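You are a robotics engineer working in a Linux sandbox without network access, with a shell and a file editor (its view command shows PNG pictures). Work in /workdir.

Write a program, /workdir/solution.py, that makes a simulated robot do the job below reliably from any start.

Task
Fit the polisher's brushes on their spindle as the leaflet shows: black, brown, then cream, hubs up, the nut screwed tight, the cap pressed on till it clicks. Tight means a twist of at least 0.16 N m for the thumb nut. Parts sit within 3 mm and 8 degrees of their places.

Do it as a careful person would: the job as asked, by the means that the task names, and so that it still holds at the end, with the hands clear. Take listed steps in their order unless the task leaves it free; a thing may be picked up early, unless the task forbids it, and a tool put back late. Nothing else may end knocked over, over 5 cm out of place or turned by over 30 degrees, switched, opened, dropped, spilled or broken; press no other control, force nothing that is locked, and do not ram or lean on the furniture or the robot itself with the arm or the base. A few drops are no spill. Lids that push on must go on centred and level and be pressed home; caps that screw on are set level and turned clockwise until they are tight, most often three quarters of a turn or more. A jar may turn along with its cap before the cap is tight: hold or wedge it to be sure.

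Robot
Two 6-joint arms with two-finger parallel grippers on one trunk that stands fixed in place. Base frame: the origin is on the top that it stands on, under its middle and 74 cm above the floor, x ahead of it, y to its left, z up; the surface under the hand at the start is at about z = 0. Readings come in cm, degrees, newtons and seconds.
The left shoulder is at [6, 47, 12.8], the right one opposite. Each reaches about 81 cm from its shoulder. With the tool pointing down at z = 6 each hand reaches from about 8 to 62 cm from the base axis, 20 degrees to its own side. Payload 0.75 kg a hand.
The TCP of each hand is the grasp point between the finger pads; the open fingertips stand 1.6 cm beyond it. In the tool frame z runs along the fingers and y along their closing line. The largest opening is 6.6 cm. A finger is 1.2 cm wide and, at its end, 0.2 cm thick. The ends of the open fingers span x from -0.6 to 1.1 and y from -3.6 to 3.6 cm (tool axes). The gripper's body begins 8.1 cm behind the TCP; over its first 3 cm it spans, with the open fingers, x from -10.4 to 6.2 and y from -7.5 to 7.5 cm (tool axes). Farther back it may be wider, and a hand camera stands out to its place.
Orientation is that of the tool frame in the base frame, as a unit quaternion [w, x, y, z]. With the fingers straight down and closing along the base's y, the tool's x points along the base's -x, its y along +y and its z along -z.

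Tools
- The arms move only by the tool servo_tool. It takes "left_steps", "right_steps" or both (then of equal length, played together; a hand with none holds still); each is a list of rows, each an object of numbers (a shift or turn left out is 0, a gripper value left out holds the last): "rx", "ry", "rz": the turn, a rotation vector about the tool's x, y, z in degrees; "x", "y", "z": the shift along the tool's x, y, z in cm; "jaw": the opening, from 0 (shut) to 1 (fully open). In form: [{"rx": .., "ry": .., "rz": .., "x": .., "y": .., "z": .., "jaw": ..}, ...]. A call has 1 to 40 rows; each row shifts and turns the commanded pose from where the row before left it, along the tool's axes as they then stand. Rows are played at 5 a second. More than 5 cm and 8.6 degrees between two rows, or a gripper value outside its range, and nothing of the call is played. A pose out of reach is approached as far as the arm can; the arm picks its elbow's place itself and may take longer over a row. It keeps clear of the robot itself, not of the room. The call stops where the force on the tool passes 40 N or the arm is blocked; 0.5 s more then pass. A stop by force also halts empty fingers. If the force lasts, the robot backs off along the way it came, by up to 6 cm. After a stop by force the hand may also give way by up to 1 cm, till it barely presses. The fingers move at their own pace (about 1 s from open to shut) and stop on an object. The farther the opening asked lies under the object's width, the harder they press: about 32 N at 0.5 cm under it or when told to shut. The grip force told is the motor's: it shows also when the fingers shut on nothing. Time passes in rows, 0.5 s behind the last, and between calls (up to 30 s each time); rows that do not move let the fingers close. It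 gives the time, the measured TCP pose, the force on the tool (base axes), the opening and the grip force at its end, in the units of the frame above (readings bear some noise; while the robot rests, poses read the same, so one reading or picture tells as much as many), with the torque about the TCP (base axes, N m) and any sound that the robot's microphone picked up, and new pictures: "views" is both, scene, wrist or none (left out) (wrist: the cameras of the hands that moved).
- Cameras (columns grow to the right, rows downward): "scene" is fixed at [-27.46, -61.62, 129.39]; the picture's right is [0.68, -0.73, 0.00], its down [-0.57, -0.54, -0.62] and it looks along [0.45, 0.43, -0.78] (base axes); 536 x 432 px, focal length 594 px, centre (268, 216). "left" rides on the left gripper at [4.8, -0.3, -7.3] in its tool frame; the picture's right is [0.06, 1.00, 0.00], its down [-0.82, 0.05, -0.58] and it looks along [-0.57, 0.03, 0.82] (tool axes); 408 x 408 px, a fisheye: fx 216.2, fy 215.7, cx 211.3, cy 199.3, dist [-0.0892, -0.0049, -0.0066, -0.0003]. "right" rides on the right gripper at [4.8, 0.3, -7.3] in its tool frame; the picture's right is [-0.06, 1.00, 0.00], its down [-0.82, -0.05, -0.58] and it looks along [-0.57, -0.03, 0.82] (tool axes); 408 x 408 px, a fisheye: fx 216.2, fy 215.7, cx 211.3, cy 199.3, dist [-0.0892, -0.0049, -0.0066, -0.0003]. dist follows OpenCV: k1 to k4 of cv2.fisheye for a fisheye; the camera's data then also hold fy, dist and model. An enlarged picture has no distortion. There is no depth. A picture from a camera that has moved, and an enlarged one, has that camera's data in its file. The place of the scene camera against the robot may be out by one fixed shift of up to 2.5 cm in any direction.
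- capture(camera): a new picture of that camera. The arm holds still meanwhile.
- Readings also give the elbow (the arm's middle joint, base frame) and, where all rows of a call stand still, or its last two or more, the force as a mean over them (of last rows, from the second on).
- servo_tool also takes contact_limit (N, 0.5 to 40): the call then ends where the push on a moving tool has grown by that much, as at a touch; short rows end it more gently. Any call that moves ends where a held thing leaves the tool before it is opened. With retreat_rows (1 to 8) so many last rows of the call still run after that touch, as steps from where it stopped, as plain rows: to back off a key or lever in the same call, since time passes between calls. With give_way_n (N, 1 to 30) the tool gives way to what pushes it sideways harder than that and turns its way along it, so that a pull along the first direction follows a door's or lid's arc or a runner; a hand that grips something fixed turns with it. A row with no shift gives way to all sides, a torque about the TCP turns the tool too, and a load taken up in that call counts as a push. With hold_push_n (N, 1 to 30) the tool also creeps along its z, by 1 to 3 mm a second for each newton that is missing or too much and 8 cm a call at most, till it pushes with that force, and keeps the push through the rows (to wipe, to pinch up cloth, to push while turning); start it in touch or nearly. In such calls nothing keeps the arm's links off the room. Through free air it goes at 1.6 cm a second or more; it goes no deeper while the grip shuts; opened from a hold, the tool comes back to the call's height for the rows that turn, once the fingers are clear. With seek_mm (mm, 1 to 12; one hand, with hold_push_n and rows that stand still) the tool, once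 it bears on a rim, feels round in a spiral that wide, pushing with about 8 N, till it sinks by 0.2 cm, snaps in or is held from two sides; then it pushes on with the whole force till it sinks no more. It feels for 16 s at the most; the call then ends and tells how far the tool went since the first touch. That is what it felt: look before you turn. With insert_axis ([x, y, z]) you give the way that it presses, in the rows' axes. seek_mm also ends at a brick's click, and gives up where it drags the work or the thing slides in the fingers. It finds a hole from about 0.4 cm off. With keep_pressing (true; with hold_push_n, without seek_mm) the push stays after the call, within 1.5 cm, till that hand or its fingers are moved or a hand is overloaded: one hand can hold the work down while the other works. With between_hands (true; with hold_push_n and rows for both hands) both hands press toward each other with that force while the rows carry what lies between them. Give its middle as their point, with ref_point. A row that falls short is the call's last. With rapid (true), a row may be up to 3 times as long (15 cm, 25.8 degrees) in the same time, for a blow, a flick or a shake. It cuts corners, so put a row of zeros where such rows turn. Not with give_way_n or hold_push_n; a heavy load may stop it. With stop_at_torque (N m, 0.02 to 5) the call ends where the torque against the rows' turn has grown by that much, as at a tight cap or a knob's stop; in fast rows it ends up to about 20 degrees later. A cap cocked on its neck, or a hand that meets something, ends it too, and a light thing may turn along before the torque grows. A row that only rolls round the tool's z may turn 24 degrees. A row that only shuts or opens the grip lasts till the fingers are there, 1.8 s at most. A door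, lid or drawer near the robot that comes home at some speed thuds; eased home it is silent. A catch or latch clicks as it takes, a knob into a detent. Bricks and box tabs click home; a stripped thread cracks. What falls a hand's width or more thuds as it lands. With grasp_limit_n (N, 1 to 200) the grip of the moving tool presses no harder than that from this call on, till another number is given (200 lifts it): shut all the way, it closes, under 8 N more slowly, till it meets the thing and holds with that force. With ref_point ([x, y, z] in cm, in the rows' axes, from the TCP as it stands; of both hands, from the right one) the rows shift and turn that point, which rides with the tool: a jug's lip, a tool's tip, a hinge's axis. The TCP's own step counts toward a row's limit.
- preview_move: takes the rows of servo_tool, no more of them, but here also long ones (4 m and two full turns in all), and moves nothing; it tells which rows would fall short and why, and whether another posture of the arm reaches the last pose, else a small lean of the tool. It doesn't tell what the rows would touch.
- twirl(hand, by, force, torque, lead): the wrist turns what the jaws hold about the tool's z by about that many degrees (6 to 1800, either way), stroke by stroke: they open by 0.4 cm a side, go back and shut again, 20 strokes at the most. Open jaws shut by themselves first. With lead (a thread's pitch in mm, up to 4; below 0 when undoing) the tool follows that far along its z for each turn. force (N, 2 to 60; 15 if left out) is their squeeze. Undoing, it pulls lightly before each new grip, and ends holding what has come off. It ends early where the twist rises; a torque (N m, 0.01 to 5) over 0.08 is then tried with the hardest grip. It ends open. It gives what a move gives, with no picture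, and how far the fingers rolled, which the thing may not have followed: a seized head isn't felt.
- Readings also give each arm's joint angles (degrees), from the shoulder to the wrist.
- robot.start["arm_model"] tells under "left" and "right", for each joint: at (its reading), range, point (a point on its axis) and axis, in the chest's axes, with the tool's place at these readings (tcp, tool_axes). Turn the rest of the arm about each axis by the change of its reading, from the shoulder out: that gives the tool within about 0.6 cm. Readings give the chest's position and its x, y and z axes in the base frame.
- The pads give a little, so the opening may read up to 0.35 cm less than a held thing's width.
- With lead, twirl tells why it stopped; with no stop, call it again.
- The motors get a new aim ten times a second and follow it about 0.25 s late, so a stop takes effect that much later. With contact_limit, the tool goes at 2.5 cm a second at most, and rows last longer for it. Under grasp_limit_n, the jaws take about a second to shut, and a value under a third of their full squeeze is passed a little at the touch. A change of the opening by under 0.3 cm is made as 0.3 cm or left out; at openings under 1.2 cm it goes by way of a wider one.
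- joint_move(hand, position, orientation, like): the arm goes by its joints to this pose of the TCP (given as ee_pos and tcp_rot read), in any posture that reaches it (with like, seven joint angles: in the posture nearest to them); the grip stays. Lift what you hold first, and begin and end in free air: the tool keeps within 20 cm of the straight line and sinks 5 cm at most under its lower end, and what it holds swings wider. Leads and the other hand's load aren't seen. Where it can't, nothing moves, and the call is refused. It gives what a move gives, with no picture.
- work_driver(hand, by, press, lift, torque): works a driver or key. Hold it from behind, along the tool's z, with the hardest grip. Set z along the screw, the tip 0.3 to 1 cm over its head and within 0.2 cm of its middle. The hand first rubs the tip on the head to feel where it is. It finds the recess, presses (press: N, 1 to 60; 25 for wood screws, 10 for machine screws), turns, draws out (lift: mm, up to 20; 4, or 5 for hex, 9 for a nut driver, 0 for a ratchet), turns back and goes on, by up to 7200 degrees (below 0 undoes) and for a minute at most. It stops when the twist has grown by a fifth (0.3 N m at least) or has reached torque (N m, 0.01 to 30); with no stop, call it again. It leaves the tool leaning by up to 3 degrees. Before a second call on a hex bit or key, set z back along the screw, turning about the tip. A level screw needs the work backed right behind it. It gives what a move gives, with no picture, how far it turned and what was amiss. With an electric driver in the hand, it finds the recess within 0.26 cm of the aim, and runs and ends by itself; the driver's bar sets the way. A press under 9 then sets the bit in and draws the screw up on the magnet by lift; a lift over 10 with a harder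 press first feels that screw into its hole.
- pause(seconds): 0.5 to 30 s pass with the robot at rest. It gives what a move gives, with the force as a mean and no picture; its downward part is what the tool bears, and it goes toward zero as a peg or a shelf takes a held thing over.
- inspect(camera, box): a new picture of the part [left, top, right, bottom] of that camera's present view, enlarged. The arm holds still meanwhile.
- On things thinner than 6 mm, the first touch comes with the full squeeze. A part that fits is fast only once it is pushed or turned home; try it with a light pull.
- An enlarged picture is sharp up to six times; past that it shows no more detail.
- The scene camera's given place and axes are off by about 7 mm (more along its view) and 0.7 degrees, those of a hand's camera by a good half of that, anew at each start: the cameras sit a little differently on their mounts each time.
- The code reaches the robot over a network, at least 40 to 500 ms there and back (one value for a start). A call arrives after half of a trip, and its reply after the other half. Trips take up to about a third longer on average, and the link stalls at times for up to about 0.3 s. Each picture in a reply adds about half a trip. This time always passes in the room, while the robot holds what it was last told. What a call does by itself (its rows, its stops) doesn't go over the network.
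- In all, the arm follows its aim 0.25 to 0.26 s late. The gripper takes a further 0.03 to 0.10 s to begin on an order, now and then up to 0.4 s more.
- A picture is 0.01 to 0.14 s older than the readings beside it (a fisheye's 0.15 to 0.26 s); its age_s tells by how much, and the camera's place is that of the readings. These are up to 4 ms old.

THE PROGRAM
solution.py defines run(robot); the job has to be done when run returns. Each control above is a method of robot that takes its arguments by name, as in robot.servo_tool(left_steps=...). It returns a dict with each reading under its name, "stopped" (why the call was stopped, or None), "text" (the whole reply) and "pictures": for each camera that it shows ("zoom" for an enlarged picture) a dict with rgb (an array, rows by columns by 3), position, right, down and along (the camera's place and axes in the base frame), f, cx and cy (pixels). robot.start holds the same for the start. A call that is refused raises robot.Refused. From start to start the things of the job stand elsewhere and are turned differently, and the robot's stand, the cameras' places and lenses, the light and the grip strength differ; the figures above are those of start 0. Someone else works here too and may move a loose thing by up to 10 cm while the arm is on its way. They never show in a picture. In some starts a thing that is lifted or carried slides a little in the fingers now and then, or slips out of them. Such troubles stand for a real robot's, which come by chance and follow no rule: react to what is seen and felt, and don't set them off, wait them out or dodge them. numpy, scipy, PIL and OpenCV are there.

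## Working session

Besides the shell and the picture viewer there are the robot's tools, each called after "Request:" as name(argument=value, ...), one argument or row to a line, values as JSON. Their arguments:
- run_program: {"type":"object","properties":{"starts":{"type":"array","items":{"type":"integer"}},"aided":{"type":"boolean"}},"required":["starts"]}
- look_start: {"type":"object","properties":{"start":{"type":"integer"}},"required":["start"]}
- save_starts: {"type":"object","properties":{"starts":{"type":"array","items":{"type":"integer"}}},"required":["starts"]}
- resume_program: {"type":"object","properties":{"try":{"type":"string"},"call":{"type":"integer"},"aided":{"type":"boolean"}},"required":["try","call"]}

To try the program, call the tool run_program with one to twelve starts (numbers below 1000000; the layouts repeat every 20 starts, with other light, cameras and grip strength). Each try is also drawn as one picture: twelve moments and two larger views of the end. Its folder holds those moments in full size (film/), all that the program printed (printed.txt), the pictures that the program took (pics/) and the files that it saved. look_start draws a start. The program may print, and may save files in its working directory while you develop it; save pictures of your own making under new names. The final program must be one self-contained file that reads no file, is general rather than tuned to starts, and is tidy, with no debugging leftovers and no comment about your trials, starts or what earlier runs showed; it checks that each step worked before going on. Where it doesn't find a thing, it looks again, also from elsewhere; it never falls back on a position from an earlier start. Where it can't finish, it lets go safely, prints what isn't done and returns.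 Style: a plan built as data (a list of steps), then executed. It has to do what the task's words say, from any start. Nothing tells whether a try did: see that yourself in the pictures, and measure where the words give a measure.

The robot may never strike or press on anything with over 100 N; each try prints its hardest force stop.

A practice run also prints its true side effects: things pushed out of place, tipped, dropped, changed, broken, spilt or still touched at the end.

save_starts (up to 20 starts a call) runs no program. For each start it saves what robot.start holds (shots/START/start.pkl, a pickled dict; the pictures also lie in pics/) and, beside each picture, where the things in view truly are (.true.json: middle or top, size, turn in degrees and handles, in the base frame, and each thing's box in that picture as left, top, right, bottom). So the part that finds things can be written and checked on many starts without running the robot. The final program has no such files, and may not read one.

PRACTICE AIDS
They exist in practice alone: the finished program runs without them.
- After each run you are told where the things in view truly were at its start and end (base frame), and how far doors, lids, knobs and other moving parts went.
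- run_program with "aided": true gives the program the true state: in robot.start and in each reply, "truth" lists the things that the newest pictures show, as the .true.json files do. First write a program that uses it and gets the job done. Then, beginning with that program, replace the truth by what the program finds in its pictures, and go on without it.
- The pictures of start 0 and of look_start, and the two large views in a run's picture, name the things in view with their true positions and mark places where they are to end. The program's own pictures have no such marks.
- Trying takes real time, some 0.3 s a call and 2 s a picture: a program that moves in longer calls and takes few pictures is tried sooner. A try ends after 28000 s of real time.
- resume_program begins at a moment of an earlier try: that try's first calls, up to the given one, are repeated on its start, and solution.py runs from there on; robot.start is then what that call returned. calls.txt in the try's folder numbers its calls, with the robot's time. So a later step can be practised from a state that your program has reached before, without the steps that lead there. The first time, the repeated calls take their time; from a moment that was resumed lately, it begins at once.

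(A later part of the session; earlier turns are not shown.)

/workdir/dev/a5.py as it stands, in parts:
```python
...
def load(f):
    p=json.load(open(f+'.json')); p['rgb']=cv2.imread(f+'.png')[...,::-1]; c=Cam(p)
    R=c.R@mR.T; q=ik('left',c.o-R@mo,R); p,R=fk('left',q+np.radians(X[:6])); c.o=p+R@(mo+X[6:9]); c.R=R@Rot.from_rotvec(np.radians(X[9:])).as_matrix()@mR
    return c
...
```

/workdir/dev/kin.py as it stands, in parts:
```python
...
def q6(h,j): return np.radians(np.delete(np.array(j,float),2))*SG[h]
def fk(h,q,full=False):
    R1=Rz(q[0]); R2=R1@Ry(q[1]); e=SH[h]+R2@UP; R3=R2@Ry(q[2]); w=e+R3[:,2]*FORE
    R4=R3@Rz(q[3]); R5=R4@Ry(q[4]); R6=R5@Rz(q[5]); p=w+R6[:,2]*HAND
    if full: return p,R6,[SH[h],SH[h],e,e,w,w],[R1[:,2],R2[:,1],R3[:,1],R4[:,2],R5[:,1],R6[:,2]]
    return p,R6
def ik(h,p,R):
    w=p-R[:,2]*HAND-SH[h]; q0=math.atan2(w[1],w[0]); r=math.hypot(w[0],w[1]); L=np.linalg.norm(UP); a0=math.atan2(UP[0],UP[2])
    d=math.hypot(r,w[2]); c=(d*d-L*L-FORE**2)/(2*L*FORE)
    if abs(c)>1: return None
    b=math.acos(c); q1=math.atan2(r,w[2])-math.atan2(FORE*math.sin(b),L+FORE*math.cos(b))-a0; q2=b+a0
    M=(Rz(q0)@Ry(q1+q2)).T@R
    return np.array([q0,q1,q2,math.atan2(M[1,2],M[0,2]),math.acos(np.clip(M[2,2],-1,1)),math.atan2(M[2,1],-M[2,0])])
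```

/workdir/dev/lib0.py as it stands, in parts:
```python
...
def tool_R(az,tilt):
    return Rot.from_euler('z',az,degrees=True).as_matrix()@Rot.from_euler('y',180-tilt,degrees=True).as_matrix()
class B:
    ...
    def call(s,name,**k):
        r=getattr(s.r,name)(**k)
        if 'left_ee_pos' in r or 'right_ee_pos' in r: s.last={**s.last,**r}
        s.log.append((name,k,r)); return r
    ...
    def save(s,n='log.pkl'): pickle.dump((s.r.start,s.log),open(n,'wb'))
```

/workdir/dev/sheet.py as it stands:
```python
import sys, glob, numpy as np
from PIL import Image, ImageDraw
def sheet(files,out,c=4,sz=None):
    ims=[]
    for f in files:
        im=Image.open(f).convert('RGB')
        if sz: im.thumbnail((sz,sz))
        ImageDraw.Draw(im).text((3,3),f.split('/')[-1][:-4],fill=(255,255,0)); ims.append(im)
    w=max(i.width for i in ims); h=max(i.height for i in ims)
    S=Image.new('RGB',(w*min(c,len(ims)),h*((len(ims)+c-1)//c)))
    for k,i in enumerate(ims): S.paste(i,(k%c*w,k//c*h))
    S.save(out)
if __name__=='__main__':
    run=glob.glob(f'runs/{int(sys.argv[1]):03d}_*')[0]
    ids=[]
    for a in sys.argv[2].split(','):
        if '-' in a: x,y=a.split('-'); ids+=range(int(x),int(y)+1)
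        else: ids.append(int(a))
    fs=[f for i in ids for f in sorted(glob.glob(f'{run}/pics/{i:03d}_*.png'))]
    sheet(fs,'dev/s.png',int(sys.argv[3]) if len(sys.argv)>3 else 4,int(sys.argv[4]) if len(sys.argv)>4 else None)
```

```bash
cd /workdir; head -72 runs/007_start0/printed.txt | cut -c1-300
```

```text
move left [35.   2.5 26. ] err [-0.06  0.29  0.01] [0.67 0.16 0.38] F [-3.3, 5.4, -3.3] None q [56.9, 22.4, 0.0, 54.9, -0.3, 83.3, 0.2] t 2.8
cmd [0. 0. 0. 0. 0. 0.] [ 0.01 -0.03 -0.06  0.22  0.65 -0.2 ] [-0.2   0.07 -0.01]
cmd [0.1 0.  0.  0.  0.  0. ] [-0.05  0.11 -0.19  0.24  0.7  -0.  ] [-0.17  0.04 -0.06]
cmd [0.2 0.  0.  0.  0.  0. ] [-0.02  0.11 -0.22  0.19  0.66  0.1 ] [-0.14  0.06 -0.04]
cmd [0.3 0.  0.  0.  0.  0. ] [ 0.06  0.12 -0.25  0.23  0.36 -0.  ] [-0.05  0.15  0.01]
cmd [0.4 0.  0.  0.  0.  0. ] [ 0.23  0.17 -0.28  0.03  0.32 -0.  ] [-0.01  0.22 -0.01]
cmd [0.5 0.  0.  0.  0.  0. ] [ 0.29  0.09  0.06 -0.03  0.01 -0.  ] [ 0.02  0.25 -0.13]
cmd [0.6 0.  0.  0.  0.  0. ] [ 0.47  0.07  0.13  0.   -0.06  0.1 ] [ 0.01  0.44 -0.15]
cmd [0.7 0.  0.  0.  0.  0. ] [ 0.48  0.08  0.12  0.11  0.31 -0.1 ] [-0.1   0.49 -0.19]
cmd [0.8 0.  0.  0.  0.  0. ] [ 0.6   0.15 -0.02  0.    0.37 -0.1 ] [-0.08  0.55 -0.17]
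cmd [0.9 0.  0.  0.  0.  0. ] [ 0.61  0.15 -0.03  0.02  0.35 -0.1 ] [-0.07  0.57 -0.16]
cmd [1. 0. 0. 0. 0. 0.] [ 0.67  0.14 -0.07  0.14  0.33 -0.1 ] [-0.06  0.67 -0.13]
cmd [1.1 0.  0.  0.  0.  0. ] [ 0.76  0.16 -0.08  0.2   0.36 -0.  ] [-0.06  0.78 -0.14]
cmd [1.2 0.  0.  0.  0.  0. ] [ 0.98  0.21 -0.16  0.07  0.4   0.2 ] [-0.06  0.93 -0.14]
cmd [1.1 0.  0.  0.  0.  0. ] [ 0.98  0.23 -0.22  0.08  0.46  0.2 ] [-0.06  0.94 -0.13]
cmd [1. 0. 0. 0. 0. 0.] [ 0.98  0.23 -0.21  0.08  0.46  0.2 ] [-0.06  0.94 -0.14]
cmd [0.9 0.  0.  0.  0.  0. ] [ 0.98  0.22 -0.19  0.08  0.41  0.2 ] [-0.06  0.94 -0.14]
cmd [0.8 0.  0.  0.  0.  0. ] [ 0.85  0.23 -0.2   0.06  0.38 -0.  ] [-0.03  0.8  -0.13]
cmd [0.7 0.  0.  0.  0.  0. ] [ 0.67  0.19 -0.13  0.13  0.36 -0.1 ] [-0.05  0.66 -0.14]
cmd [0.6 0.  0.  0.  0.  0. ] [ 0.66  0.19 -0.13  0.12  0.35 -0.1 ] [-0.04  0.65 -0.14]
cmd [0.5 0.  0.  0.  0.  0. ] [ 0.66  0.19 -0.12  0.12  0.35 -0.1 ] [-0.04  0.65 -0.15]
cmd [0.4 0.  0.  0.  0.  0. ] [ 0.56  0.19 -0.09  0.09  0.17 -0.  ] [ 0.01  0.54 -0.15]
cmd [0.3 0.  0.  0.  0.  0. ] [ 0.35  0.2   0.15  0.23 -0.02 -0.  ] [ 0.02  0.42 -0.28]
cmd [0.2 0.  0.  0.  0.  0. ] [ 0.2   0.21  0.2   0.24 -0.01 -0.  ] [ 0.01  0.27 -0.33]
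cmd [0.1 0.  0.  0.  0.  0. ] [ 0.2   0.21  0.2   0.24 -0.01 -0.1 ] [ 0.01  0.27 -0.33]
cmd [-0. -0. -0. -0. -0. -0.] [-0.05  0.16  0.28  0.35 -0.08 -0.3 ] [ 0.01  0.08 -0.32]
cmd [-0.1 -0.  -0.  -0.  -0.  -0. ] [-0.06  0.17 -0.09  0.04  0.41 -0.  ] [-0.06 -0.04 -0.16]
cmd [0. 0. 0. 0. 0. 0.] [-0.04  0.17 -0.07  0.16  0.24 -0.  ] [-0.01  0.02 -0.15]
cmd [0.  0.  0.1 0.  0.  0. ] [-0.04  0.18 -0.09  0.16  0.09 -0.  ] [ 0.05  0.02 -0.13]
cmd [0.  0.  0.2 0.  0.  0. ] [-0.04  0.17  0.15  0.15 -0.16 -0.  ] [ 0.07  0.01 -0.25]
cmd [0.  0.  0.3 0.  0.  0. ] [-0.04  0.17  0.31  0.15 -0.16 -0.  ] [ 0.03  0.01 -0.34]
cmd [0.  0.  0.4 0.  0.  0. ] [-0.06  0.17  0.34  0.17 -0.16 -0.  ] [ 0.03  0.01 -0.36]
cmd [0.  0.  0.5 0.  0.  0. ] [-0.08  0.18  0.34  0.25 -0.09 -0.  ] [ 0.01  0.02 -0.38]
cmd [0.  0.  0.6 0.  0.  0. ] [-0.08  0.19  0.36  0.25 -0.12 -0.  ] [ 0.02  0.02 -0.4 ]
cmd [0.  0.  0.7 0.  0.  0. ] [-0.07  0.18  0.51  0.26 -0.21 -0.  ] [ 0.02  0.03 -0.47]
cmd [0.  0.  0.8 0.  0.  0. ] [-0.12  0.21  0.5   0.32  0.55 -0.  ] [-0.23  0.01 -0.58]
cmd [0.  0.  0.9 0.  0.  0. ] [-0.14  0.28  0.38  0.35  0.6  -0.  ] [-0.22  0.01 -0.56]
cmd [0. 0. 1. 0. 0. 0.] [-0.14  0.29  0.35  0.35  0.52 -0.  ] [-0.18  0.01 -0.55]
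cmd [0.  0.  1.1 0.  0.  0. ] [-0.14  0.31  0.36  0.35  0.5  -0.  ] [-0.17  0.01 -0.57]
cmd [0.  0.  1.2 0.  0.  0. ] [-0.13  0.32  0.64  0.36  0.05 -0.  ] [-0.08  0.01 -0.7 ]
cmd [0.  0.  1.1 0.  0.  0. ] [-0.14  0.32  0.66  0.35  0.05 -0.  ] [-0.08  0.   -0.72]
cmd [0. 0. 1. 0. 0. 0.] [-0.05  0.4   0.56  0.19  0.11 -0.  ] [-0.08  0.01 -0.73]
cmd [0.  0.  0.9 0.  0.  0. ] [-0.05  0.4   0.55  0.19  0.51 -0.  ] [-0.21  0.01 -0.76]
cmd [0.  0.  0.8 0.  0.  0. ] [-0.06  0.41  0.27  0.18  0.68 -0.  ] [-0.19  0.   -0.62]
cmd [0.  0.  0.7 0.  0.  0. ] [-0.06  0.41  0.27  0.07  0.37 -0.  ] [-0.1  -0.04 -0.59]
cmd [0.  0.  0.6 0.  0.  0. ] [-0.06  0.41  0.27  0.07  0.37 -0.  ] [-0.1  -0.04 -0.59]
cmd [0.  0.  0.5 0.  0.  0. ] [-0.06  0.41  0.25  0.07  0.56 -0.  ] [-0.16 -0.04 -0.6 ]
cmd [0.  0.  0.4 0.  0.  0. ] [-0.07  0.43 -0.15  0.06  0.82 -0.  ] [-0.14 -0.05 -0.4 ]
cmd [0.  0.  0.3 0.  0.  0. ] [-0.07  0.43 -0.16  0.17  0.8  -0.  ] [-0.13 -0.01 -0.39]
cmd [0.  0.  0.2 0.  0.  0. ] [-0.07  0.43 -0.18  0.16  0.78 -0.  ] [-0.12 -0.02 -0.38]
cmd [0.  0.  0.1 0.  0.  0. ] [-0.04  0.44 -0.12  0.1   0.   -0.  ] [ 0.12 -0.01 -0.34]
cmd [-0. -0. -0. -0. -0. -0.] [-0.05  0.42  0.11  0.09 -0.09 -0.  ] [ 0.1  -0.02 -0.45]
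cmd [-0.  -0.  -0.1 -0.  -0.  -0. ] [-0.04  0.43  0.11  0.09  0.1  -0.  ] [ 0.04 -0.01 -0.47]
descent
0.0 [-0.05  0.42  0.08  0.09  0.09 -0.  ] [ 0.05 -0.02 -0.45]
-0.2 [-0.05  0.54 -0.49  0.09  0.34 -0.  ] [ 0.12 -0.02 -0.23]
-0.4 [-0.04  0.64 -0.24  0.1   0.25 -0.  ] [ 0.1  -0.01 -0.47]
-0.6 [-0.05  0.74 -0.21  0.09  0.24 -0.  ] [ 0.13 -0.02 -0.58]
-0.8 [-0.07  0.84 -0.25  0.07  0.13 -0.  ] [ 0.18 -0.05 -0.63]
-1.0 [-0.06  0.92 -0.77  0.08  0.42 -0.01] [ 0.23 -0.04 -0.41]
-1.2 [-0.04  1.01 -0.63  0.06  0.45 -0.01] [ 0.2  -0.02 -0.58]
-1.4 [-0.1   1.05 -0.49  0.23  0.35 -0.01] [ 0.21 -0.01 -0.7 ]
-1.6 [-0.1   1.1  -0.58  0.13  0.38 -0.01] [ 0.23 -0.03 -0.69]
-1.8 [-0.02  1.05 -0.4   0.03  0.24 -0.01] [ 0.23 -0.01 -0.76]
-2.0 [-0.02  1.12 -0.51  0.03  0.44 -0.01] [ 0.21 -0.01 -0.78]
-2.2 [-0.02  1.17 -0.53  0.02  0.38 -0.01] [ 0.24 -0.01 -0.8 ]
-2.4 [-0.01  1.21 -0.54  0.03  0.37 -0.01] [ 0.24  0.   -0.83]
-2.6 [-0.01  1.26 -0.79  0.04  0.58 -0.01] [ 0.24  0.01 -0.73]
-2.8 [-0.01  1.3  -0.77  0.04  0.59 -0.01] [ 0.24  0.01 -0.78]
every row is in reach
every row is in reach
move left [28. 12. 26.] err [ 0.3  -0.24 -0.17] [0.32 0.19 0.18] F [2.8, -4.7, 1.5] None q [57.8, -1.8, 0.0, 88.6, -0.3, 73.5, 1.0] t 90.4
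```

```bash
cd /workdir; cat > dev/exp1.py <<'EOF'
np.set_printoptions(precision=2,suppress=True,linewidth=200)
def qfine(h,r):
    q=q6(h,r[h+'_joint angles']); p,R,O,A=fk(h,q,True)
    J=np.array([np.cross(a,p-o) for o,a in zip(O,A)]).T; Je=np.array([np.cross(a,O[2]-o)*(j<2) for j,(o,a) in enumerate(zip(O,A))]).T
    M=np.vstack([J/.006,Je/.006,np.eye(6)/.0005]); y=np.r_[(r[h+'_ee_pos']-p)/.006,(r[h+'_elbow']-O[2])/.006,np.zeros(6)]
    return q+np.linalg.lstsq(M,y,rcond=None)[0]
OFF=np.radians([-1.34,0.35,-0.07,3.87,-0.78,-1.17])
S=np.array([35.9,0.95,0]); TIP=21.8
class A:
    def __init__(s,b,h):
        s.b=b; s.h=h; s.trim=np.zeros(3); s.rtrim=np.zeros(3)
    def true(s): return fk(s.h,qfine(s.h,s.b.last)+OFF)
    def send(s,G,p,R,n=None,step=3.,turn=6.,jaw=None,quiet=True,**k):
        p=np.array(p,float)
        pc,Rc=fk(s.h,ik(s.h,p-R@G,R)-OFF); Rc2=Rot.from_rotvec(s.rtrim).as_matrix()@Rc; pc=pc+s.trim+Rc@G-Rc2@G
        rows=s.b.rows(s.h,pc,Rc2,step,turn,jaw,n); s.b.cmd[s.h]=(pc,Rc2)
        for i in range(0,len(rows),40): r=s.b.call('servo_tool',**{s.h+'_steps':rows[i:i+40]},**k)
        pt,Rt=s.true(); e=p-(pt+Rt@G); er=Rot.from_matrix(R@Rt.T).as_rotvec()
        if not quiet or r['stopped']: print('  at',pt+Rt@G,'e',e,np.degrees(er),'trim',s.trim,'F',r[s.h+'_wrist_force'],'w',r[s.h+'_gripper_width'],r['stopped'],r.get('sound',''))
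        return e,er
    def settle(s,G,p,R,tol=.08,ztol=.12,n=8,**k):
        e,er=s.send(G,p,R,**k)
        for i in range(n):
            if np.hypot(*e[:2])<tol and abs(e[2])<ztol: break
            s.trim+=.8*e; s.rtrim+=.5*er; e,er=s.send(G,p,R,n=2)
        print(' settled',i,e,np.degrees(er),s.trim,np.degrees(s.rtrim))
    def free(s,G,p,R,**k):
        s.trim=np.zeros(3); s.rtrim=np.zeros(3); return s.send(G,p,R,**k)
    def jaw(s,w,**k):
        r=s.b.call('servo_tool',**{s.h+'_steps':[{'jaw':w/6.6},{'x':0},{'x':0}]},**k); print(' jaw',r[s.h+'_gripper_width'],r[s.h+'_gripper_force'],[l for l in r['text'].split('\n') if ':' not in l[:28] or 'sound' in l or 'hear' in l]); return r
def look(b,box=None):
    r=b.call('capture',camera='left')
    if box: b.call('inspect',camera='left',box=box)
    return r['truth']
def near(tr,p): return min(tr,key=lambda t:np.linalg.norm(np.array(t['centre'])-p))
def side(b): return b.call('inspect',camera='scene',box=[200,170,320,290])['truth']
def fetch(b,a,c,top,dia,hexed,tilt=20,AZ=-57,force=12,gz=None,az=None):
    t=near(b.r.start['truth'],c); c=np.array([*t['centre'][:2],gz]); G=np.array([0.1,0,1.0])
    az0=np.degrees(np.arctan2(c[1]-47,c[0]-6)) if az is None else az
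    if hexed: az0+=((t['yaw']-az0)-(34-AZ)+30)%60-30
    R=tool_R(az0,tilt); p,_=a.true()
    a.free(G,[p[0],p[1],max(p[2],27)],a.true()[1]); a.free(G,[c[0],c[1],26],R,jaw=min(1,(dia+2)/6.6)); a.free(G,c+[0,0,5],R); a.settle(G,c+[0,0,1.5],R); look(b)
    a.settle(G,c,R,step=.5); look(b,[150,110,280,240])
    a.jaw(0,grasp_limit_n=force)
    a.send(G,c+[0,0,4],R,step=1); tr=look(b,[150,110,280,240]); pt,Rt=a.true(); t=near(tr,pt)
    print('held',t,'in tool',Rt.T@(t['centre']-pt))
    a.free(G,[c[0],c[1],28],R)
    return G,R
def thread(b,a,G,below,depth,tilt=20,AZ=-57,hold=False):
    R=tool_R(AZ,tilt)
    a.free(G,S+[0,0,28],R); a.settle(G,S+[0,0,TIP+below+.6],R,tol=.05,ztol=.2)
    tr=look(b,[150,90,280,220]); pt,Rt=a.true(); print('over',near(tr,pt)); side(b)
    z=TIP+below+.6
    while z>depth:
        z-=.3 if z>TIP+below-1 or 17.0<z-below<18.6 else .8
        e,er=a.send(G,S+[0,0,z],R,n=3,quiet=False); a.trim[:2]+=np.clip(.5*e[:2],-.1,.1); 
        if e[2]<-1.8: print('STUCK'); break
    tr=look(b); print('end',near(tr,a.true()[0])); side(b)
    if hold: return
    a.jaw(6.0); print('released',near(side(b),S+[0,0,8]))
    a.free(G,S+[0,0,28],R)
def run(robot):
    b=B(robot); a=A(b,'left')
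    G,R=fetch(b,a,[15.5,7.2,0],.9,5,True,gz=.95); thread(b,a,G,.95,15)
    G,R=fetch(b,a,[54.2,12.6,1.8],3.6,3.8,True,gz=3.4); thread(b,a,G,3.4,15)
    G,R=fetch(b,a,[43.5,22.8,0],1.2,3,True,gz=1.); thread(b,a,G,1.,15)
    G,R=fetch(b,a,[16,-2,0],.9,3,False,gz=.95); thread(b,a,G,.95,18.6)
    G,R=fetch(b,a,[25.8,21.1,0],1.4,3.4,False,gz=1.); thread(b,a,G,1.,19.5,hold=True)
    b.save()
EOF
cat dev/lib0.py dev/kin.py dev/cam.py dev/exp1.py > solution.py
```

```text
(no output)
```

Request:
run_program(
  starts=[0],
  aided=true,
)

```text
start 0: the program crashed; ended at 62 s after 52 calls; force stops 0; side effects: none; picture: runs/008_start0/film.png
truly, at the start (base frame, cm): brush flange middle [15.5, 7.2, 0.5], turned 165.0 degrees; wheel brush middle [54.2, 12.6, 1.8], turned -71.0 degrees; spacer ring middle [43.5, 22.8, 0.6], turned 107.0 degrees; wheel brush middle [41.7, -16.9, 1.8], turned -144.0 degrees; spacer ring middle [54.2, -2.3, 0.6], turned 39.0 degrees; wheel brush middle [39.8, 37.0, 1.8], turned -168.0 degrees; brush flange middle [44.8, -29.4, 0.5], turned 19.0 degrees; ball bearing middle [16.0, -2.0, 0.5], turned 19.0 degrees; thumb nut middle [25.8, 21.1, 0.7], turned -137.0 degrees; end cap middle [29.6, 1.4, 0.8], turned 84.0 degrees
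truly, at the end (base frame, cm): brush flange middle [35.8, 1.0, 3.5], turned -150.0 degrees; wheel brush middle [54.2, 12.6, 1.8], turned -71.0 degrees; spacer ring middle [43.5, 22.8, 0.6], turned 107.0 degrees; wheel brush middle [41.7, -16.9, 1.8], turned -144.0 degrees; spacer ring middle [54.2, -2.3, 0.6], turned 39.0 degrees; wheel brush middle [39.8, 37.0, 1.8], turned -168.0 degrees; brush flange middle [44.8, -29.4, 0.5], turned 19.0 degrees; ball bearing middle [16.0, -2.0, 0.5], turned 19.0 degrees; thumb nut middle [25.8, 21.1, 0.7], turned -137.0 degrees; end cap middle [29.6, 1.4, 0.8], turned 84.0 degrees
e [-0.04 -0.05 -0.08] [-0.1   0.45 -0.3 ] trim [-0.36 -0.03  1.25] F [5.2, -6.6, 0.5] w 4.94 None 
  at [35.94  1.   18.76] e [-0.04 -0.05 -0.21] [-0.01  0.4  -0.33] trim [-0.38 -0.06  1.25] F [5.6, -6.6, 1.2] w 4.94 None 
  at [35.92  0.99 18.64] e [-0.02 -0.04 -0.39] [ 0.09  0.67 -0.24] trim [-0.4  -0.08  1.25] F [5.3, -6.0, 2.4] w 4.94 None 
  at [35.97  0.96 18.59] e [-0.07 -0.01 -0.64] [ 0.44  0.77 -0.31] trim [-0.41 -0.1   1.25] F [5.6, -5.5, 4.6] w 4.94 None 
  at [36.06  1.03 17.67] e [-0.16 -0.08 -0.52] [ 0.74  0.88 -0.51] trim [-0.44 -0.11  1.25] F [6.2, -6.7, 1.5] w 4.94 None 
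  at [36.04  1.03 17.02] e [-0.14 -0.08 -0.67] [ 0.73  1.07 -0.41] trim [-0.53 -0.15  1.25] F [6.0, -5.9, 2.1] w 4.94 None 
  at [36.06  1.03 16.67] e [-0.16 -0.08 -1.12] [ 0.84  1.07 -0.45] trim [-0.59 -0.19  1.25] F [4.7, -4.1, 2.7] w 4.94 None 
  at [36.04  1.06 15.85] e [-0.14 -0.11 -1.1 ] [ 0.87  1.17 -0.4 ] trim [-0.67 -0.23  1.25] F [4.4, -2.9, 2.3] w 4.94 None 
end {'name': 'brush flange', 'centre': [35.8, 1.0, 15.6], 'size': [5.0, 5.0, 0.9], 'yaw': -146.0, 'tilt': 1, 'foot_top_z': [15.1, 16.1]}
 jaw 6.05 0.1 ["left joints allow a turn about the tool's z of: [170.0, -170.0]", 'heard: thud']
released {'name': 'brush flange', 'centre': [35.8, 1.0, 3.5], 'size': [5.0, 5.0, 0.9], 'yaw': -150.0, 'tilt': 0, 'foot_top_z': [3.0, 3.9]}
Traceback (most recent call last):
  File "solution.py", line 142, in run
    G,R=fetch(b,a,[54.2,12.6,1.8],3.6,3.8,True,gz=3.4); thread(b,a,G,3.4,15)
        ~~~~~^^^^^^^^^^^^^^^^^^^^^^^^^^^^^^^^^^^^^^^^^
  File "solution.py", line 119, in fetch
    a.free(G,[p[0],p[1],max(p[2],27)],a.true()[1]); a.free(G,[c[0],c[1],26],R,jaw=min(1,(dia+2)/6.6)); a.free(G,c+[0,0,5],R); a.settle(G,c+[0,0,1.5],R); look(b)
                                                    ~~~~~~^^^^^^^^^^^^^^^^^^^^^^^^^^^^^^^^^^^^^^^^^^^
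  File "solution.py", line 105, in free
    s.trim=np.zeros(3); s.rtrim=np.zeros(3); return s.send(G,p,R,**k)
                                                    ~~~~~~^^^^^^^^^^^
  File "solution.py", line 92, in send
    pc,Rc=fk(s.h,ik(s.h,p-R@G,R)-OFF); Rc2=Rot.from_rotvec(s.rtrim).as_matrix()@Rc; pc=pc+s.trim+Rc@G-Rc2@G
                 ~~~~~~~~~~~~~~~^~~~
TypeError: unsupported operand type(s) for -: 'NoneType' and 'float'
```

```bash
cd /workdir; cat runs/008_start0/printed.txt | cut -c1-200 | head -100
```

```text
 settled 2 [0.04 0.05 0.08] [0.01 0.11 0.27] [-0.13  0.12 -0.39] [0.27 0.47 0.06]
 settled 1 [-0.02 -0.   -0.  ] [0.08 0.14 0.12] [-0.09  0.07 -0.46] [0.27 0.45 0.26]
 jaw 4.94 9.3 ["left joints allow a turn about the tool's z of: [120.0, -220.0]"]
held {'name': 'brush flange', 'centre': [15.2, 7.9, 3.2], 'size': [5.0, 5.0, 0.9], 'yaw': 165.0, 'tilt': 2, 'foot_top_z': [2.7, 3.8]} in tool [ 0.17 -0.14  1.35]
 settled 7 [-0.1  -0.2   0.06] [ 0.01  0.22 -0.22] [-0.04  0.2   1.25] [-1.32 -0.9   0.17]
over {'name': 'brush flange', 'centre': [35.7, 1.1, 23.0], 'size': [5.0, 5.0, 0.9], 'yaw': -146.0, 'tilt': 1, 'foot_top_z': [22.5, 23.6]}
  at [36.05  1.07 23.26] e [-0.15 -0.12 -0.21] [ 0.21  0.34 -0.22] trim [-0.04  0.2   1.25] F [5.2, -6.2, 1.8] w 4.94 None 
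  at [36.07  1.06 22.86] e [-0.17 -0.11 -0.11] [ 0.07  0.33 -0.3 ] trim [-0.11  0.14  1.25] F [4.4, -7.0, 2.0] w 4.94 None 
  at [36.07  1.05 22.37] e [-0.17 -0.1   0.08] [-0.06  0.24 -0.29] trim [-0.2   0.08  1.25] F [5.1, -7.2, 3.1] w 4.94 None 
  at [35.94  0.91 22.18] e [-0.04  0.04 -0.03] [-0.01  0.36 -0.25] trim [-0.28  0.03  1.25] F [5.5, -6.5, 2.5] w 4.94 None 
  at [35.93  0.93 21.81] e [-0.03  0.02  0.04] [-0.01  0.33 -0.27] trim [-0.3   0.06  1.25] F [5.8, -7.3, 2.2] w 4.94 None 
  at [35.91  0.93 21.56] e [-0.01  0.02 -0.01] [-0.07  0.44 -0.21] trim [-0.32  0.06  1.25] F [5.0, -7.1, 2.2] w 4.94 None 
  at [35.93  0.96 20.91] e [-0.03 -0.01 -0.16] [ 0.    0.43 -0.25] trim [-0.32  0.08  1.25] F [5.4, -7.4, 2.4] w 4.94 None 
  at [35.9   1.06 20.04] e [ 0.   -0.11 -0.09] [-0.18  0.4  -0.32] trim [-0.34  0.07  1.25] F [5.2, -6.4, 1.5] w 4.94 None 
  at [35.94  1.04 19.21] e [-0.04 -0.09 -0.06] [-0.2   0.41 -0.32] trim [-0.34  0.01  1.25] F [5.5, -6.2, 1.5] w 4.94 None 
  at [35.94  1.   18.93] e [-0.04 -0.05 -0.08] [-0.1   0.45 -0.3 ] trim [-0.36 -0.03  1.25] F [5.2, -6.6, 0.5] w 4.94 None 
  at [35.94  1.   18.76] e [-0.04 -0.05 -0.21] [-0.01  0.4  -0.33] trim [-0.38 -0.06  1.25] F [5.6, -6.6, 1.2] w 4.94 None 
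  at [35.92  0.99 18.64] e [-0.02 -0.04 -0.39] [ 0.09  0.67 -0.24] trim [-0.4  -0.08  1.25] F [5.3, -6.0, 2.4] w 4.94 None 
  at [35.97  0.96 18.59] e [-0.07 -0.01 -0.64] [ 0.44  0.77 -0.31] trim [-0.41 -0.1   1.25] F [5.6, -5.5, 4.6] w 4.94 None 
  at [36.06  1.03 17.67] e [-0.16 -0.08 -0.52] [ 0.74  0.88 -0.51] trim [-0.44 -0.11  1.25] F [6.2, -6.7, 1.5] w 4.94 None 
  at [36.04  1.03 17.02] e [-0.14 -0.08 -0.67] [ 0.73  1.07 -0.41] trim [-0.53 -0.15  1.25] F [6.0, -5.9, 2.1] w 4.94 None 
  at [36.06  1.03 16.67] e [-0.16 -0.08 -1.12] [ 0.84  1.07 -0.45] trim [-0.59 -0.19  1.25] F [4.7, -4.1, 2.7] w 4.94 None 
  at [36.04  1.06 15.85] e [-0.14 -0.11 -1.1 ] [ 0.87  1.17 -0.4 ] trim [-0.67 -0.23  1.25] F [4.4, -2.9, 2.3] w 4.94 None 
end {'name': 'brush flange', 'centre': [35.8, 1.0, 15.6], 'size': [5.0, 5.0, 0.9], 'yaw': -146.0, 'tilt': 1, 'foot_top_z': [15.1, 16.1]}
 jaw 6.05 0.1 ["left joints allow a turn about the tool's z of: [170.0, -170.0]", 'heard: thud']
released {'name': 'brush flange', 'centre': [35.8, 1.0, 3.5], 'size': [5.0, 5.0, 0.9], 'yaw': -150.0, 'tilt': 0, 'foot_top_z': [3.0, 3.9]}
Traceback (most recent call last):
  File "solution.py", line 142, in run
    G,R=fetch(b,a,[54.2,12.6,1.8],3.6,3.8,True,gz=3.4); thread(b,a,G,3.4,15)
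        ~~~~~^^^^^^^^^^^^^^^^^^^^^^^^^^^^^^^^^^^^^^^^^
  File "solution.py", line 119, in fetch
    a.free(G,[p[0],p[1],max(p[2],27)],a.true()[1]); a.free(G,[c[0],c[1],26],R,jaw=min(1,(dia+2)/6.6)); a.free(G,c+[0,0,5],R); a.settle(G,c+[0,0,1.5],R); look(b)
                                                    ~~~~~~^^^^^^^^^^^^^^^^^^^^^^^^^^^^^^^^^^^^^^^^^^^
  File "solution.py", line 105, in free
    s.trim=np.zeros(3); s.rtrim=np.zeros(3); return s.send(G,p,R,**k)
                                                    ~~~~~~^^^^^^^^^^^
  File "solution.py", line 92, in send
    pc,Rc=fk(s.h,ik(s.h,p-R@G,R)-OFF); Rc2=Rot.from_rotvec(s.rtrim).as_matrix()@Rc; pc=pc+s.trim+Rc@G-Rc2@G
                 ~~~~~~~~~~~~~~~^~~~
TypeError: unsupported operand type(s) for -: 'NoneType' and 'float'
```

```bash
cd /workdir; python3 - <<'EOF'
s=open('dev/exp1.py').read()
s=s.replace("a.free(G,[c[0],c[1],26],R,jaw","a.free(G,[c[0],c[1],20],R,jaw").replace("a.free(G,[c[0],c[1],28],R)","a.free(G,[c[0],c[1],12],R); u=c[:2]-[6,47]; u*=min(1,48/np.linalg.norm(u)); a.free(G,[u[0]+6,u[1]+47,28],R)")
s=s.replace("(34-AZ)","(30-AZ)").replace("tilt=20","tilt=30").replace("a.trim[:2]+=np.clip(.5*e[:2],-.1,.1); ","a.trim[:2]+=np.clip(.5*e[:2],-.1,.1)*(z>TIP+below-.7); ")
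s=s.replace("[l for l in r['text'].split('\\n') if ':' not in l[:28] or 'sound' in l or 'hear' in l]","r.get('heard')").replace("r.get('sound','')","r.get('heard','')")
s=s.replace("thread(b,a,G,.95,15)","thread(b,a,G,.95,11)").replace("3.4,15)","3.4,12)").replace("1.,15)","1.,12)")
open('dev/exp1.py','w').write(s)
EOF
cat dev/lib0.py dev/kin.py dev/cam.py dev/exp1.py > solution.py
```

```text
(no output)
```

Request:
run_program(
  starts=[0],
  aided=true,
)

```text
start 0: the program ran to its end; ended at 279 s after 242 calls; force stops 0; side effects: bs nut is still touched; picture: runs/009_start0/film.png
truly, at the start (base frame, cm): brush flange middle [15.5, 7.2, 0.5], turned 165.0 degrees; wheel brush middle [54.2, 12.6, 1.8], turned -71.0 degrees; spacer ring middle [43.5, 22.8, 0.6], turned 107.0 degrees; wheel brush middle [41.7, -16.9, 1.8], turned -144.0 degrees; spacer ring middle [54.2, -2.3, 0.6], turned 39.0 degrees; wheel brush middle [39.8, 37.0, 1.8], turned -168.0 degrees; brush flange middle [44.8, -29.4, 0.5], turned 19.0 degrees; ball bearing middle [16.0, -2.0, 0.5], turned 19.0 degrees; thumb nut middle [25.8, 21.1, 0.7], turned -137.0 degrees; end cap middle [29.6, 1.4, 0.8], turned 84.0 degrees
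truly, at the end (base frame, cm): wheel brush middle [35.8, 1.0, 5.7], turned -93.0 degrees; spacer ring middle [35.8, 1.0, 8.1], turned 90.0 degrees; wheel brush middle [41.7, -16.9, 1.8], turned -144.0 degrees; spacer ring middle [54.2, -2.3, 0.6], turned 39.0 degrees; wheel brush middle [39.8, 37.0, 1.8], turned -168.0 degrees; brush flange middle [44.8, -29.4, 0.5], turned 19.0 degrees; ball bearing middle [37.2, -2.1, 6.8], turned 101.0 degrees; thumb nut middle [35.8, 1.0, 20.6], turned -132.0 degrees; end cap middle [29.6, 1.4, 0.8], turned 84.0 degrees; leaflet middle [70.9, -19.6, 13.3], turned -86.0 degrees
[36.25  0.89 23.31] e [-0.35  0.06 -1.46] [ 1.56  1.5  -0.12] trim [-0.2   0.07 -0.13] F [3.7, -4.2, 13.2] w 2.91 None 
  at [36.24  0.9  23.31] e [-0.34  0.05 -1.76] [ 1.82  1.78 -0.09] trim [-0.2   0.07 -0.13] F [3.3, -3.4, 15.1] w 2.91 None 
  at [36.24  0.91 23.3 ] e [-0.34  0.04 -2.55] [ 2.75  2.39 -0.08] trim [-0.2   0.07 -0.13] F [2.6, -1.7, 18.5] w 2.9 None 
STUCK
end {'name': 'ball bearing', 'centre': [36.0, 0.8, 23.0], 'size': [3.0, 3.0, 0.9], 'yaw': 44.0, 'tilt': 3, 'foot_top_z': [22.5, 23.6]}
 jaw 5.95 0.1 None
released {'name': 'brush flange', 'centre': [35.8, 1.0, 3.5], 'size': [5.0, 5.0, 0.9], 'yaw': -149.0, 'tilt': 0, 'foot_top_z': [3.0, 3.9]}
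 settled 3 [0.04 0.   0.07] [ 0.08  0.32 -0.1 ] [-0.45  0.03 -0.45] [ 0.35  0.65 -0.1 ]
 settled 1 [-0.01 -0.01  0.07] [-0.01 -0.09 -0.28] [-0.36  0.15 -0.5 ] [0.38 0.69 0.14]
 jaw 3.34 9.3 None
held {'name': 'thumb nut', 'centre': [25.2, 21.4, 3.8], 'size': [3.4, 3.4, 1.4], 'yaw': -135.0, 'tilt': 1, 'foot_top_z': [3.1, 4.6]} in tool [ 0.13 -0.33  1.19]
 settled 7 [-0.05  0.01  0.02] [ 0.13  0.09 -0.09] [-0.14  0.12  0.84] [-1.4  -0.24 -0.03]
over {'name': 'thumb nut', 'centre': [35.8, 0.8, 23.3], 'size': [3.4, 3.4, 1.4], 'yaw': -140.0, 'tilt': 1, 'foot_top_z': [22.6, 24.0]}
  at [35.93  1.04 23.09] e [-0.03 -0.09  0.01] [ 0.04 -0.09 -0.3 ] trim [-0.14  0.12  0.84] F [2.0, -1.8, -2.3] w 3.34 None 
  at [36.04  0.93 22.98] e [-0.14  0.02 -0.18] [ 0.36  0.23 -0.3 ] trim [-0.16  0.08  0.84] F [3.4, -4.4, 1.3] w 3.34 None 
  at [36.03  0.91 22.6 ] e [-0.13  0.04 -0.1 ] [ 0.43  0.17 -0.3 ] trim [-0.22  0.08  0.84] F [4.4, -5.8, 3.3] w 3.34 None 
  at [36.01  0.92 22.6 ] e [-0.11  0.03 -0.4 ] [ 0.64  0.54 -0.02] trim [-0.29  0.11  0.84] F [4.8, -6.0, 4.6] w 3.34 None 
  at [36.    0.92 22.59] e [-0.1   0.03 -0.69] [ 0.68  0.65 -0.13] trim [-0.34  0.12  0.84] F [4.2, -4.4, 7.4] w 3.34 None 
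  at [35.98  0.94 22.6 ] e [-0.08  0.01 -1.  ] [ 1.25  1.16 -0.16] trim [-0.34  0.12  0.84] F [3.6, -4.6, 5.2] w 3.34 None 
  at [36.    0.96 22.57] e [-0.1  -0.01 -1.77] [ 2.    1.52 -0.28] trim [-0.34  0.12  0.84] F [3.0, -3.9, 9.9] w 3.34 None 
  at [35.98  1.2  21.44] e [-0.08 -0.25 -1.44] [ 1.17  1.21 -0.25] trim [-0.34  0.12  0.84] F [-1.4, 2.0, 7.8] w 3.34 None 
  at [35.92  1.24 20.2 ] e [-0.02 -0.29 -1.  ] [ 1.14  0.98 -0.47] trim [-0.34  0.12  0.84] F [-0.1, 1.2, 5.5] w 3.3 None 
end {'name': 'thumb nut', 'centre': [35.8, 1.0, 20.6], 'size': [3.4, 3.4, 1.4], 'yaw': -132.0, 'tilt': 0, 'foot_top_z': [19.9, 21.3]}
```

```bash
cd /workdir; cat runs/009_start0/printed.txt | sed -e 's/trim \[[^]]*\]//' -e "s/'size[^]]*\], //" -e "s/'name': //" -e 's/None//' | cut -c1-160 | head -130
```

```text
 settled 7 [ 0.04 -0.06  0.06] [-0.27 -0.37 -0.08] [-0.   -0.29 -0.02] [-0.08  0.37  0.14]
 settled 2 [-0.03  0.05  0.09] [ 0.19  0.01 -0.05] [-0.2   0.16 -0.38] [0.15 0.43 0.18]
 jaw 4.94 9.8 
held {'brush flange', 'centre': [15.1, 7.9, 3.3], 'yaw': 165.0, 'tilt': 2, 'foot_top_z': [2.7, 3.8]} in tool [ 0.31 -0.2   1.33]
 settled 5 [ 0.01 -0.05 -0.07] [ 0.14  0.02 -0.16] [-0.29  0.02  1.14] [-1.32 -0.67 -0.08]
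over {'brush flange', 'centre': [35.5, 1.1, 23.1], 'yaw': -150.0, 'tilt': 0, 'foot_top_z': [22.6, 23.5]}
  at [35.86  0.92 23.41] e [ 0.04  0.03 -0.36] [0.28 0.27 0.03]  F [3.6, -2.9, 0.5] w 4.94  
  at [35.87  0.85 23.07] e [ 0.03  0.1  -0.32] [0.45 0.4  0.06]  F [4.2, -5.4, 1.5] w 4.94  
  at [35.79  0.92 22.71] e [ 0.11  0.03 -0.26] [ 0.26  0.09 -0.02]  F [2.3, -4.1, 0.1] w 4.94  
  at [35.9   0.98 22.52] e [-0.   -0.03 -0.37] [ 0.37  0.15 -0.09]  F [3.4, -6.5, 2.7] w 4.94  
  at [35.98  1.01 22.18] e [-0.08 -0.06 -0.33] [ 0.4   0.17 -0.11]  F [5.0, -4.7, 0.8] w 4.94  
  at [35.99  1.01 21.76] e [-0.09 -0.06 -0.21] [ 0.43  0.19 -0.11]  F [5.7, -6.5, 2.3] w 4.94  
  at [35.98  1.02 21.08] e [-0.08 -0.07 -0.33] [ 0.33  0.34 -0.04]  F [4.8, -5.3, 1.2] w 4.94  
  at [35.97  1.02 20.23] e [-0.07 -0.07 -0.28] [ 0.47  0.3  -0.08]  F [4.9, -6.1, 1.1] w 4.94  
  at [35.99  1.03 19.59] e [-0.09 -0.08 -0.44] [ 0.59  0.45 -0.01]  F [4.3, -6.2, 2.0] w 4.94  
  at [35.99  1.02 19.34] e [-0.09 -0.07 -0.49] [ 0.67  0.57 -0.05]  F [5.3, -7.2, -0.5] w 4.94  
  at [36.    1.02 19.13] e [-0.1  -0.07 -0.58] [ 0.68  0.66 -0.16]  F [4.4, -5.6, 1.0] w 4.94  
  at [35.98  1.04 18.96] e [-0.08 -0.09 -0.71] [ 0.89  0.62 -0.22]  F [2.9, -3.0, 1.9] w 4.94  
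  at [35.99  1.05 18.71] e [-0.09 -0.1  -0.76] [ 1.02  0.58 -0.27]  F [3.7, -4.6, 3.4] w 4.94  
  at [36.09  1.   18.3 ] e [-0.19 -0.05 -1.15] [ 1.43  0.91 -0.18]  F [4.6, -5.2, 2.9] w 4.94  
  at [36.13  0.98 17.74] e [-0.23 -0.03 -1.39] [1.48 1.44 0.05]  F [4.8, -6.6, 2.8] w 4.94  
  at [36.13  1.01 17.16] e [-0.23 -0.06 -1.61] [ 1.8   1.43 -0.04]  F [4.5, -6.1, 3.2] w 4.94  
  at [36.1   0.99 16.59] e [-0.2  -0.04 -1.84] [ 2.08  1.64 -0.06]  F [4.1, -5.8, 3.5] w 4.93  
STUCK
end {'brush flange', 'centre': [35.8, 1.0, 16.2], 'yaw': -150.0, 'tilt': 2, 'foot_top_z': [15.7, 16.8]}
 jaw 6.05 0.0 thud
released {'brush flange', 'centre': [35.8, 1.0, 3.5], 'yaw': -149.0, 'tilt': 0, 'foot_top_z': [3.0, 3.9]}
 settled 1 [-0.06 -0.02  0.03] [ 0.15  0.33 -0.07] [-0.01  0.06 -0.46] [0.06 0.03 0.13]
 settled 1 [-0.05  0.02  0.06] [0.22 0.1  0.07] [-0.07  0.12 -0.49] [0.22 0.08 0.14]
 jaw 3.74 9.3 
held {'wheel brush', 'centre': [53.6, 12.8, 3.6], 'yaw': -72.0, 'tilt': 0, 'foot_top_z': [1.8, 5.5]} in tool [ 0.79 -0.33  2.24]
 settled 7 [-0.01 -0.03  0.  ] [ 0.01 -0.14 -0.03] [-0.17  0.09  1.34] [-1.47 -0.61 -0.02]
over {'wheel brush', 'centre': [35.8, 0.7, 24.4], 'yaw': -91.0, 'tilt': 2, 'foot_top_z': [22.3, 26.5]}
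  at [35.94  0.93 25.52] e [-0.04  0.02 -0.02] [ 0.15 -0.03 -0.02]  F [3.1, -4.0, -0.4] w 3.74  
  at [35.93  0.94 25.27] e [-0.03  0.01 -0.07] [ 0.07  0.23 -0.04]  F [5.6, -6.2, 1.9] w 3.74  
  at [35.94  0.92 25.24] e [-0.04  0.03 -0.34] [ 0.22  0.26 -0.11]  F [3.0, -4.5, 0.4] w 3.74  
  at [35.92  0.93 25.02] e [-0.02  0.02 -0.42] [ 0.13  0.2  -0.11]  F [3.8, -4.9, 2.2] w 3.74  
  at [35.88  0.99 25.03] e [ 0.02 -0.04 -0.73] [ 0.77  0.6  -0.18]  F [2.8, -4.2, 2.0] w 3.74  
  at [35.88  0.95 25.04] e [ 0.02 -0.   -1.04] [ 1.1   0.91 -0.21]  F [2.8, -4.4, 5.5] w 3.74  
  at [35.87  0.99 25.03] e [ 0.03 -0.04 -1.83] [ 1.96  1.41 -0.15]  F [2.6, -3.6, 9.4] w 3.74  
STUCK
end {'wheel brush', 'centre': [35.8, 0.7, 23.6], 'yaw': -91.0, 'tilt': 3, 'foot_top_z': [21.4, 25.8]}
 jaw 6.0 0.1 
released {'brush flange', 'centre': [35.8, 1.0, 3.5], 'yaw': -149.0, 'tilt': 0, 'foot_top_z': [3.0, 3.9]}
 settled 7 [-0.04  0.04 -0.01] [-0.01 -0.26  0.21] [ 0.36 -0.07  0.1 ] [-0.24  0.07  0.24]
 settled 7 [ 0.04 -0.02  0.02] [ 0.15 -0.34  0.11] [0.25 0.   0.09] [-0.23  0.12  0.31]
 jaw 2.93 9.3 
held {'spacer ring', 'centre': [43.2, 22.8, 3.8], 'yaw': 107.0, 'tilt': 1, 'foot_top_z': [3.2, 4.4]} in tool [ 0.16 -0.22  1.31]
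 settled 7 [-0.05 -0.03 -0.04] [ 0.18  0.17 -0.02] [-0.14  0.04  0.89] [-1.23 -0.29 -0.02]
over {'spacer ring', 'centre': [35.8, 0.8, 23.1], 'yaw': 89.0, 'tilt': 1, 'foot_top_z': [22.4, 23.7]}
  at [35.92  0.94 23.21] e [-0.02  0.01 -0.11] [ 0.21  0.22 -0.03]  F [1.8, -3.0, 0.0] w 2.93  
  at [35.88  0.9  22.96] e [ 0.02  0.05 -0.16] [0.27 0.28 0.02]  F [2.7, -4.2, 1.9] w 2.93  
  at [35.89  0.93 22.68] e [ 0.01  0.02 -0.18] [0.26 0.29 0.01]  F [2.7, -3.7, 3.5] w 2.93  
  at [35.96  1.01 22.55] e [-0.06 -0.06 -0.35] [ 0.12  0.33 -0.06]  F [2.9, -4.1, 4.5] w 2.93  
  at [35.96  1.03 22.55] e [-0.06 -0.08 -0.65] [ 0.69  0.63 -0.23]  F [2.0, -2.8, 5.0] w 2.93  
  at [35.92  1.06 22.36] e [-0.02 -0.11 -0.76] [ 0.51  0.57 -0.27]  F [3.4, -3.4, 5.5] w 2.94  
  at [35.96  1.04 22.31] e [-0.06 -0.09 -1.51] [ 1.17  0.98 -0.29]  F [0.5, 1.0, 9.8] w 2.93  
  at [35.97  1.05 22.32] e [-0.07 -0.1  -2.32] [ 2.12  1.61 -0.36]  F [-0.3, 2.3, 12.3] w 2.93  
STUCK
end {'spacer ring', 'centre': [35.8, 0.8, 22.0], 'yaw': 89.0, 'tilt': 2, 'foot_top_z': [21.3, 22.7]}
 jaw 6.0 0.0 
released {'brush flange', 'centre': [35.8, 1.0, 3.5], 'yaw': -149.0, 'tilt': 0, 'foot_top_z': [3.0, 3.9]}
 settled 7 [-0.04  0.09 -0.02] [ 0.03 -0.03  0.22] [-0.07 -0.49  0.76] [-1.16  0.56  0.03]
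 settled 3 [-0.07 -0.01  0.08] [ 0.27 -0.02 -0.05] [-0.34  0.13 -0.2 ] [-0.06  0.67 -0.02]
 jaw 2.91 9.2 
held {'ball bearing', 'centre': [15.8, -1.3, 3.0], 'yaw': 19.0, 'tilt': 1, 'foot_top_z': [2.5, 3.5]} in tool [ 0.17 -0.24  1.28]
 settled 7 [-0.24 -0.06 -0.07] [-0.02  0.05 -0.34] [ 0.2  -0.11 -0.13] [-0.37  0.23  0.1 ]
over {'ball bearing', 'centre': [35.9, 1.0, 23.1], 'yaw': 42.0, 'tilt': 2, 'foot_top_z': [22.6, 23.7]}
  at [36.24  0.9  23.36] e [-0.34  0.05 -0.31] [ 0.31  0.32 -0.35]  F [0.6, -1.9, 5.1] w 2.91  
  at [36.27  0.83 23.33] e [-0.37  0.12 -0.58] [ 0.69  0.57 -0.42]  F [1.0, -0.4, 7.4] w 2.91  
  at [36.25  0.85 23.33] e [-0.35  0.1  -0.88] [ 1.11  1.01 -0.29]  F [1.1, -1.3, 7.4] w 2.91  
  at [36.23  0.86 23.33] e [-0.33  0.09 -1.18] [ 1.41  1.28 -0.33]  F [2.8, -4.3, 11.1] w 2.91  
  at [36.25  0.89 23.31] e [-0.35  0.06 -1.46] [ 1.56  1.5  -0.12]  F [3.7, -4.2, 13.2] w 2.91  
  at [36.24  0.9  23.31] e [-0.34  0.05 -1.76] [ 1.82  1.78 -0.09]  F [3.3, -3.4, 15.1] w 2.91  
  at [36.24  0.91 23.3 ] e [-0.34  0.04 -2.55] [ 2.75  2.39 -0.08]  F [2.6, -1.7, 18.5] w 2.9  
STUCK
end {'ball bearing', 'centre': [36.0, 0.8, 23.0], 'yaw': 44.0, 'tilt': 3, 'foot_top_z': [22.5, 23.6]}
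 jaw 5.95 0.1 
released {'brush flange', 'centre': [35.8, 1.0, 3.5], 'yaw': -149.0, 'tilt': 0, 'foot_top_z': [3.0, 3.9]}
 settled 3 [0.04 0.   0.07] [ 0.08  0.32 -0.1 ] [-0.45  0.03 -0.45] [ 0.35  0.65 -0.1 ]
 settled 1 [-0.01 -0.01  0.07] [-0.01 -0.09 -0.28] [-0.36  0.15 -0.5 ] [0.38 0.69 0.14]
 jaw 3.34 9.3 
held {'thumb nut', 'centre': [25.2, 21.4, 3.8], 'yaw': -135.0, 'tilt': 1, 'foot_top_z': [3.1, 4.6]} in tool [ 0.13 -0.33  1.19]
 settled 7 [-0.05  0.01  0.02] [ 0.13  0.09 -0.09] [-0.14  0.12  0.84] [-1.4  -0.24 -0.03]
over {'thumb nut', 'centre': [35.8, 0.8, 23.3], 'yaw': -140.0, 'tilt': 1, 'foot_top_z': [22.6, 24.0]}
  at [35.93  1.04 23.09] e [-0.03 -0.09  0.01] [ 0.04 -0.09 -0.3 ]  F [2.0, -1.8, -2.3] w 3.34  
  at [36.04  0.93 22.98] e [-0.14  0.02 -0.18] [ 0.36  0.23 -0.3 ]  F [3.4, -4.4, 1.3] w 3.34  
  at [36.03  0.91 22.6 ] e [-0.13  0.04 -0.1 ] [ 0.43  0.17 -0.3 ]  F [4.4, -5.8, 3.3] w 3.34  
  at [36.01  0.92 22.6 ] e [-0.11  0.03 -0.4 ] [ 0.64  0.54 -0.02]  F [4.8, -6.0, 4.6] w 3.34  
  at [36.    0.92 22.59] e [-0.1   0.03 -0.69] [ 0.68  0.65 -0.13]  F [4.2, -4.4, 7.4] w 3.34  
  at [35.98  0.94 22.6 ] e [-0.08  0.01 -1.  ] [ 1.25  1.16 -0.16]  F [3.6, -4.6, 5.2] w 3.34  
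  at [36.    0.96 22.57] e [-0.1  -0.01 -1.77] [ 2.    1.52 -0.28]  F [3.0, -3.9, 9.9] w 3.34  
  at [35.98  1.2  21.44] e [-0.08 -0.25 -1.44] [ 1.17  1.21 -0.25]  F [-1.4, 2.0, 7.8] w 3.34  
  at [35.92  1.24 20.2 ] e [-0.02 -0.29 -1.  ] [ 1.14  0.98 -0.47]  F [-0.1, 1.2, 5.5] w 3.3  
end {'thumb nut', 'centre': [35.8, 1.0, 20.6], 'yaw': -132.0, 'tilt': 0, 'foot_top_z': [19.9, 21.3]}
```

```bash
cd /workdir; python3 - <<'EOF'
import sys,glob,json; sys.path.insert(0,'dev')
from sheet import sheet
fs=sorted(glob.glob('runs/009_start0/pics/*zoom.png'))
w=[f for f in fs if json.load(open(f[:-3]+'json'))['position'][2]<100]
print([f[-12:-9] for f in w],[f[-12:-9] for f in fs if f not in w])
sheet([f for i,f in enumerate(w) if i%3]+[f for f in fs if f not in w][3:5],'dev/s.png')
EOF
```

```text
['020', '025', '038', '078', '083', '098', '140', '145', '161', '197', '202', '217', '244', '249', '264'] ['039', '063', '065', '099', '110', '112', '162', '173', '175', '218', '228', '230', '265', '277']
```

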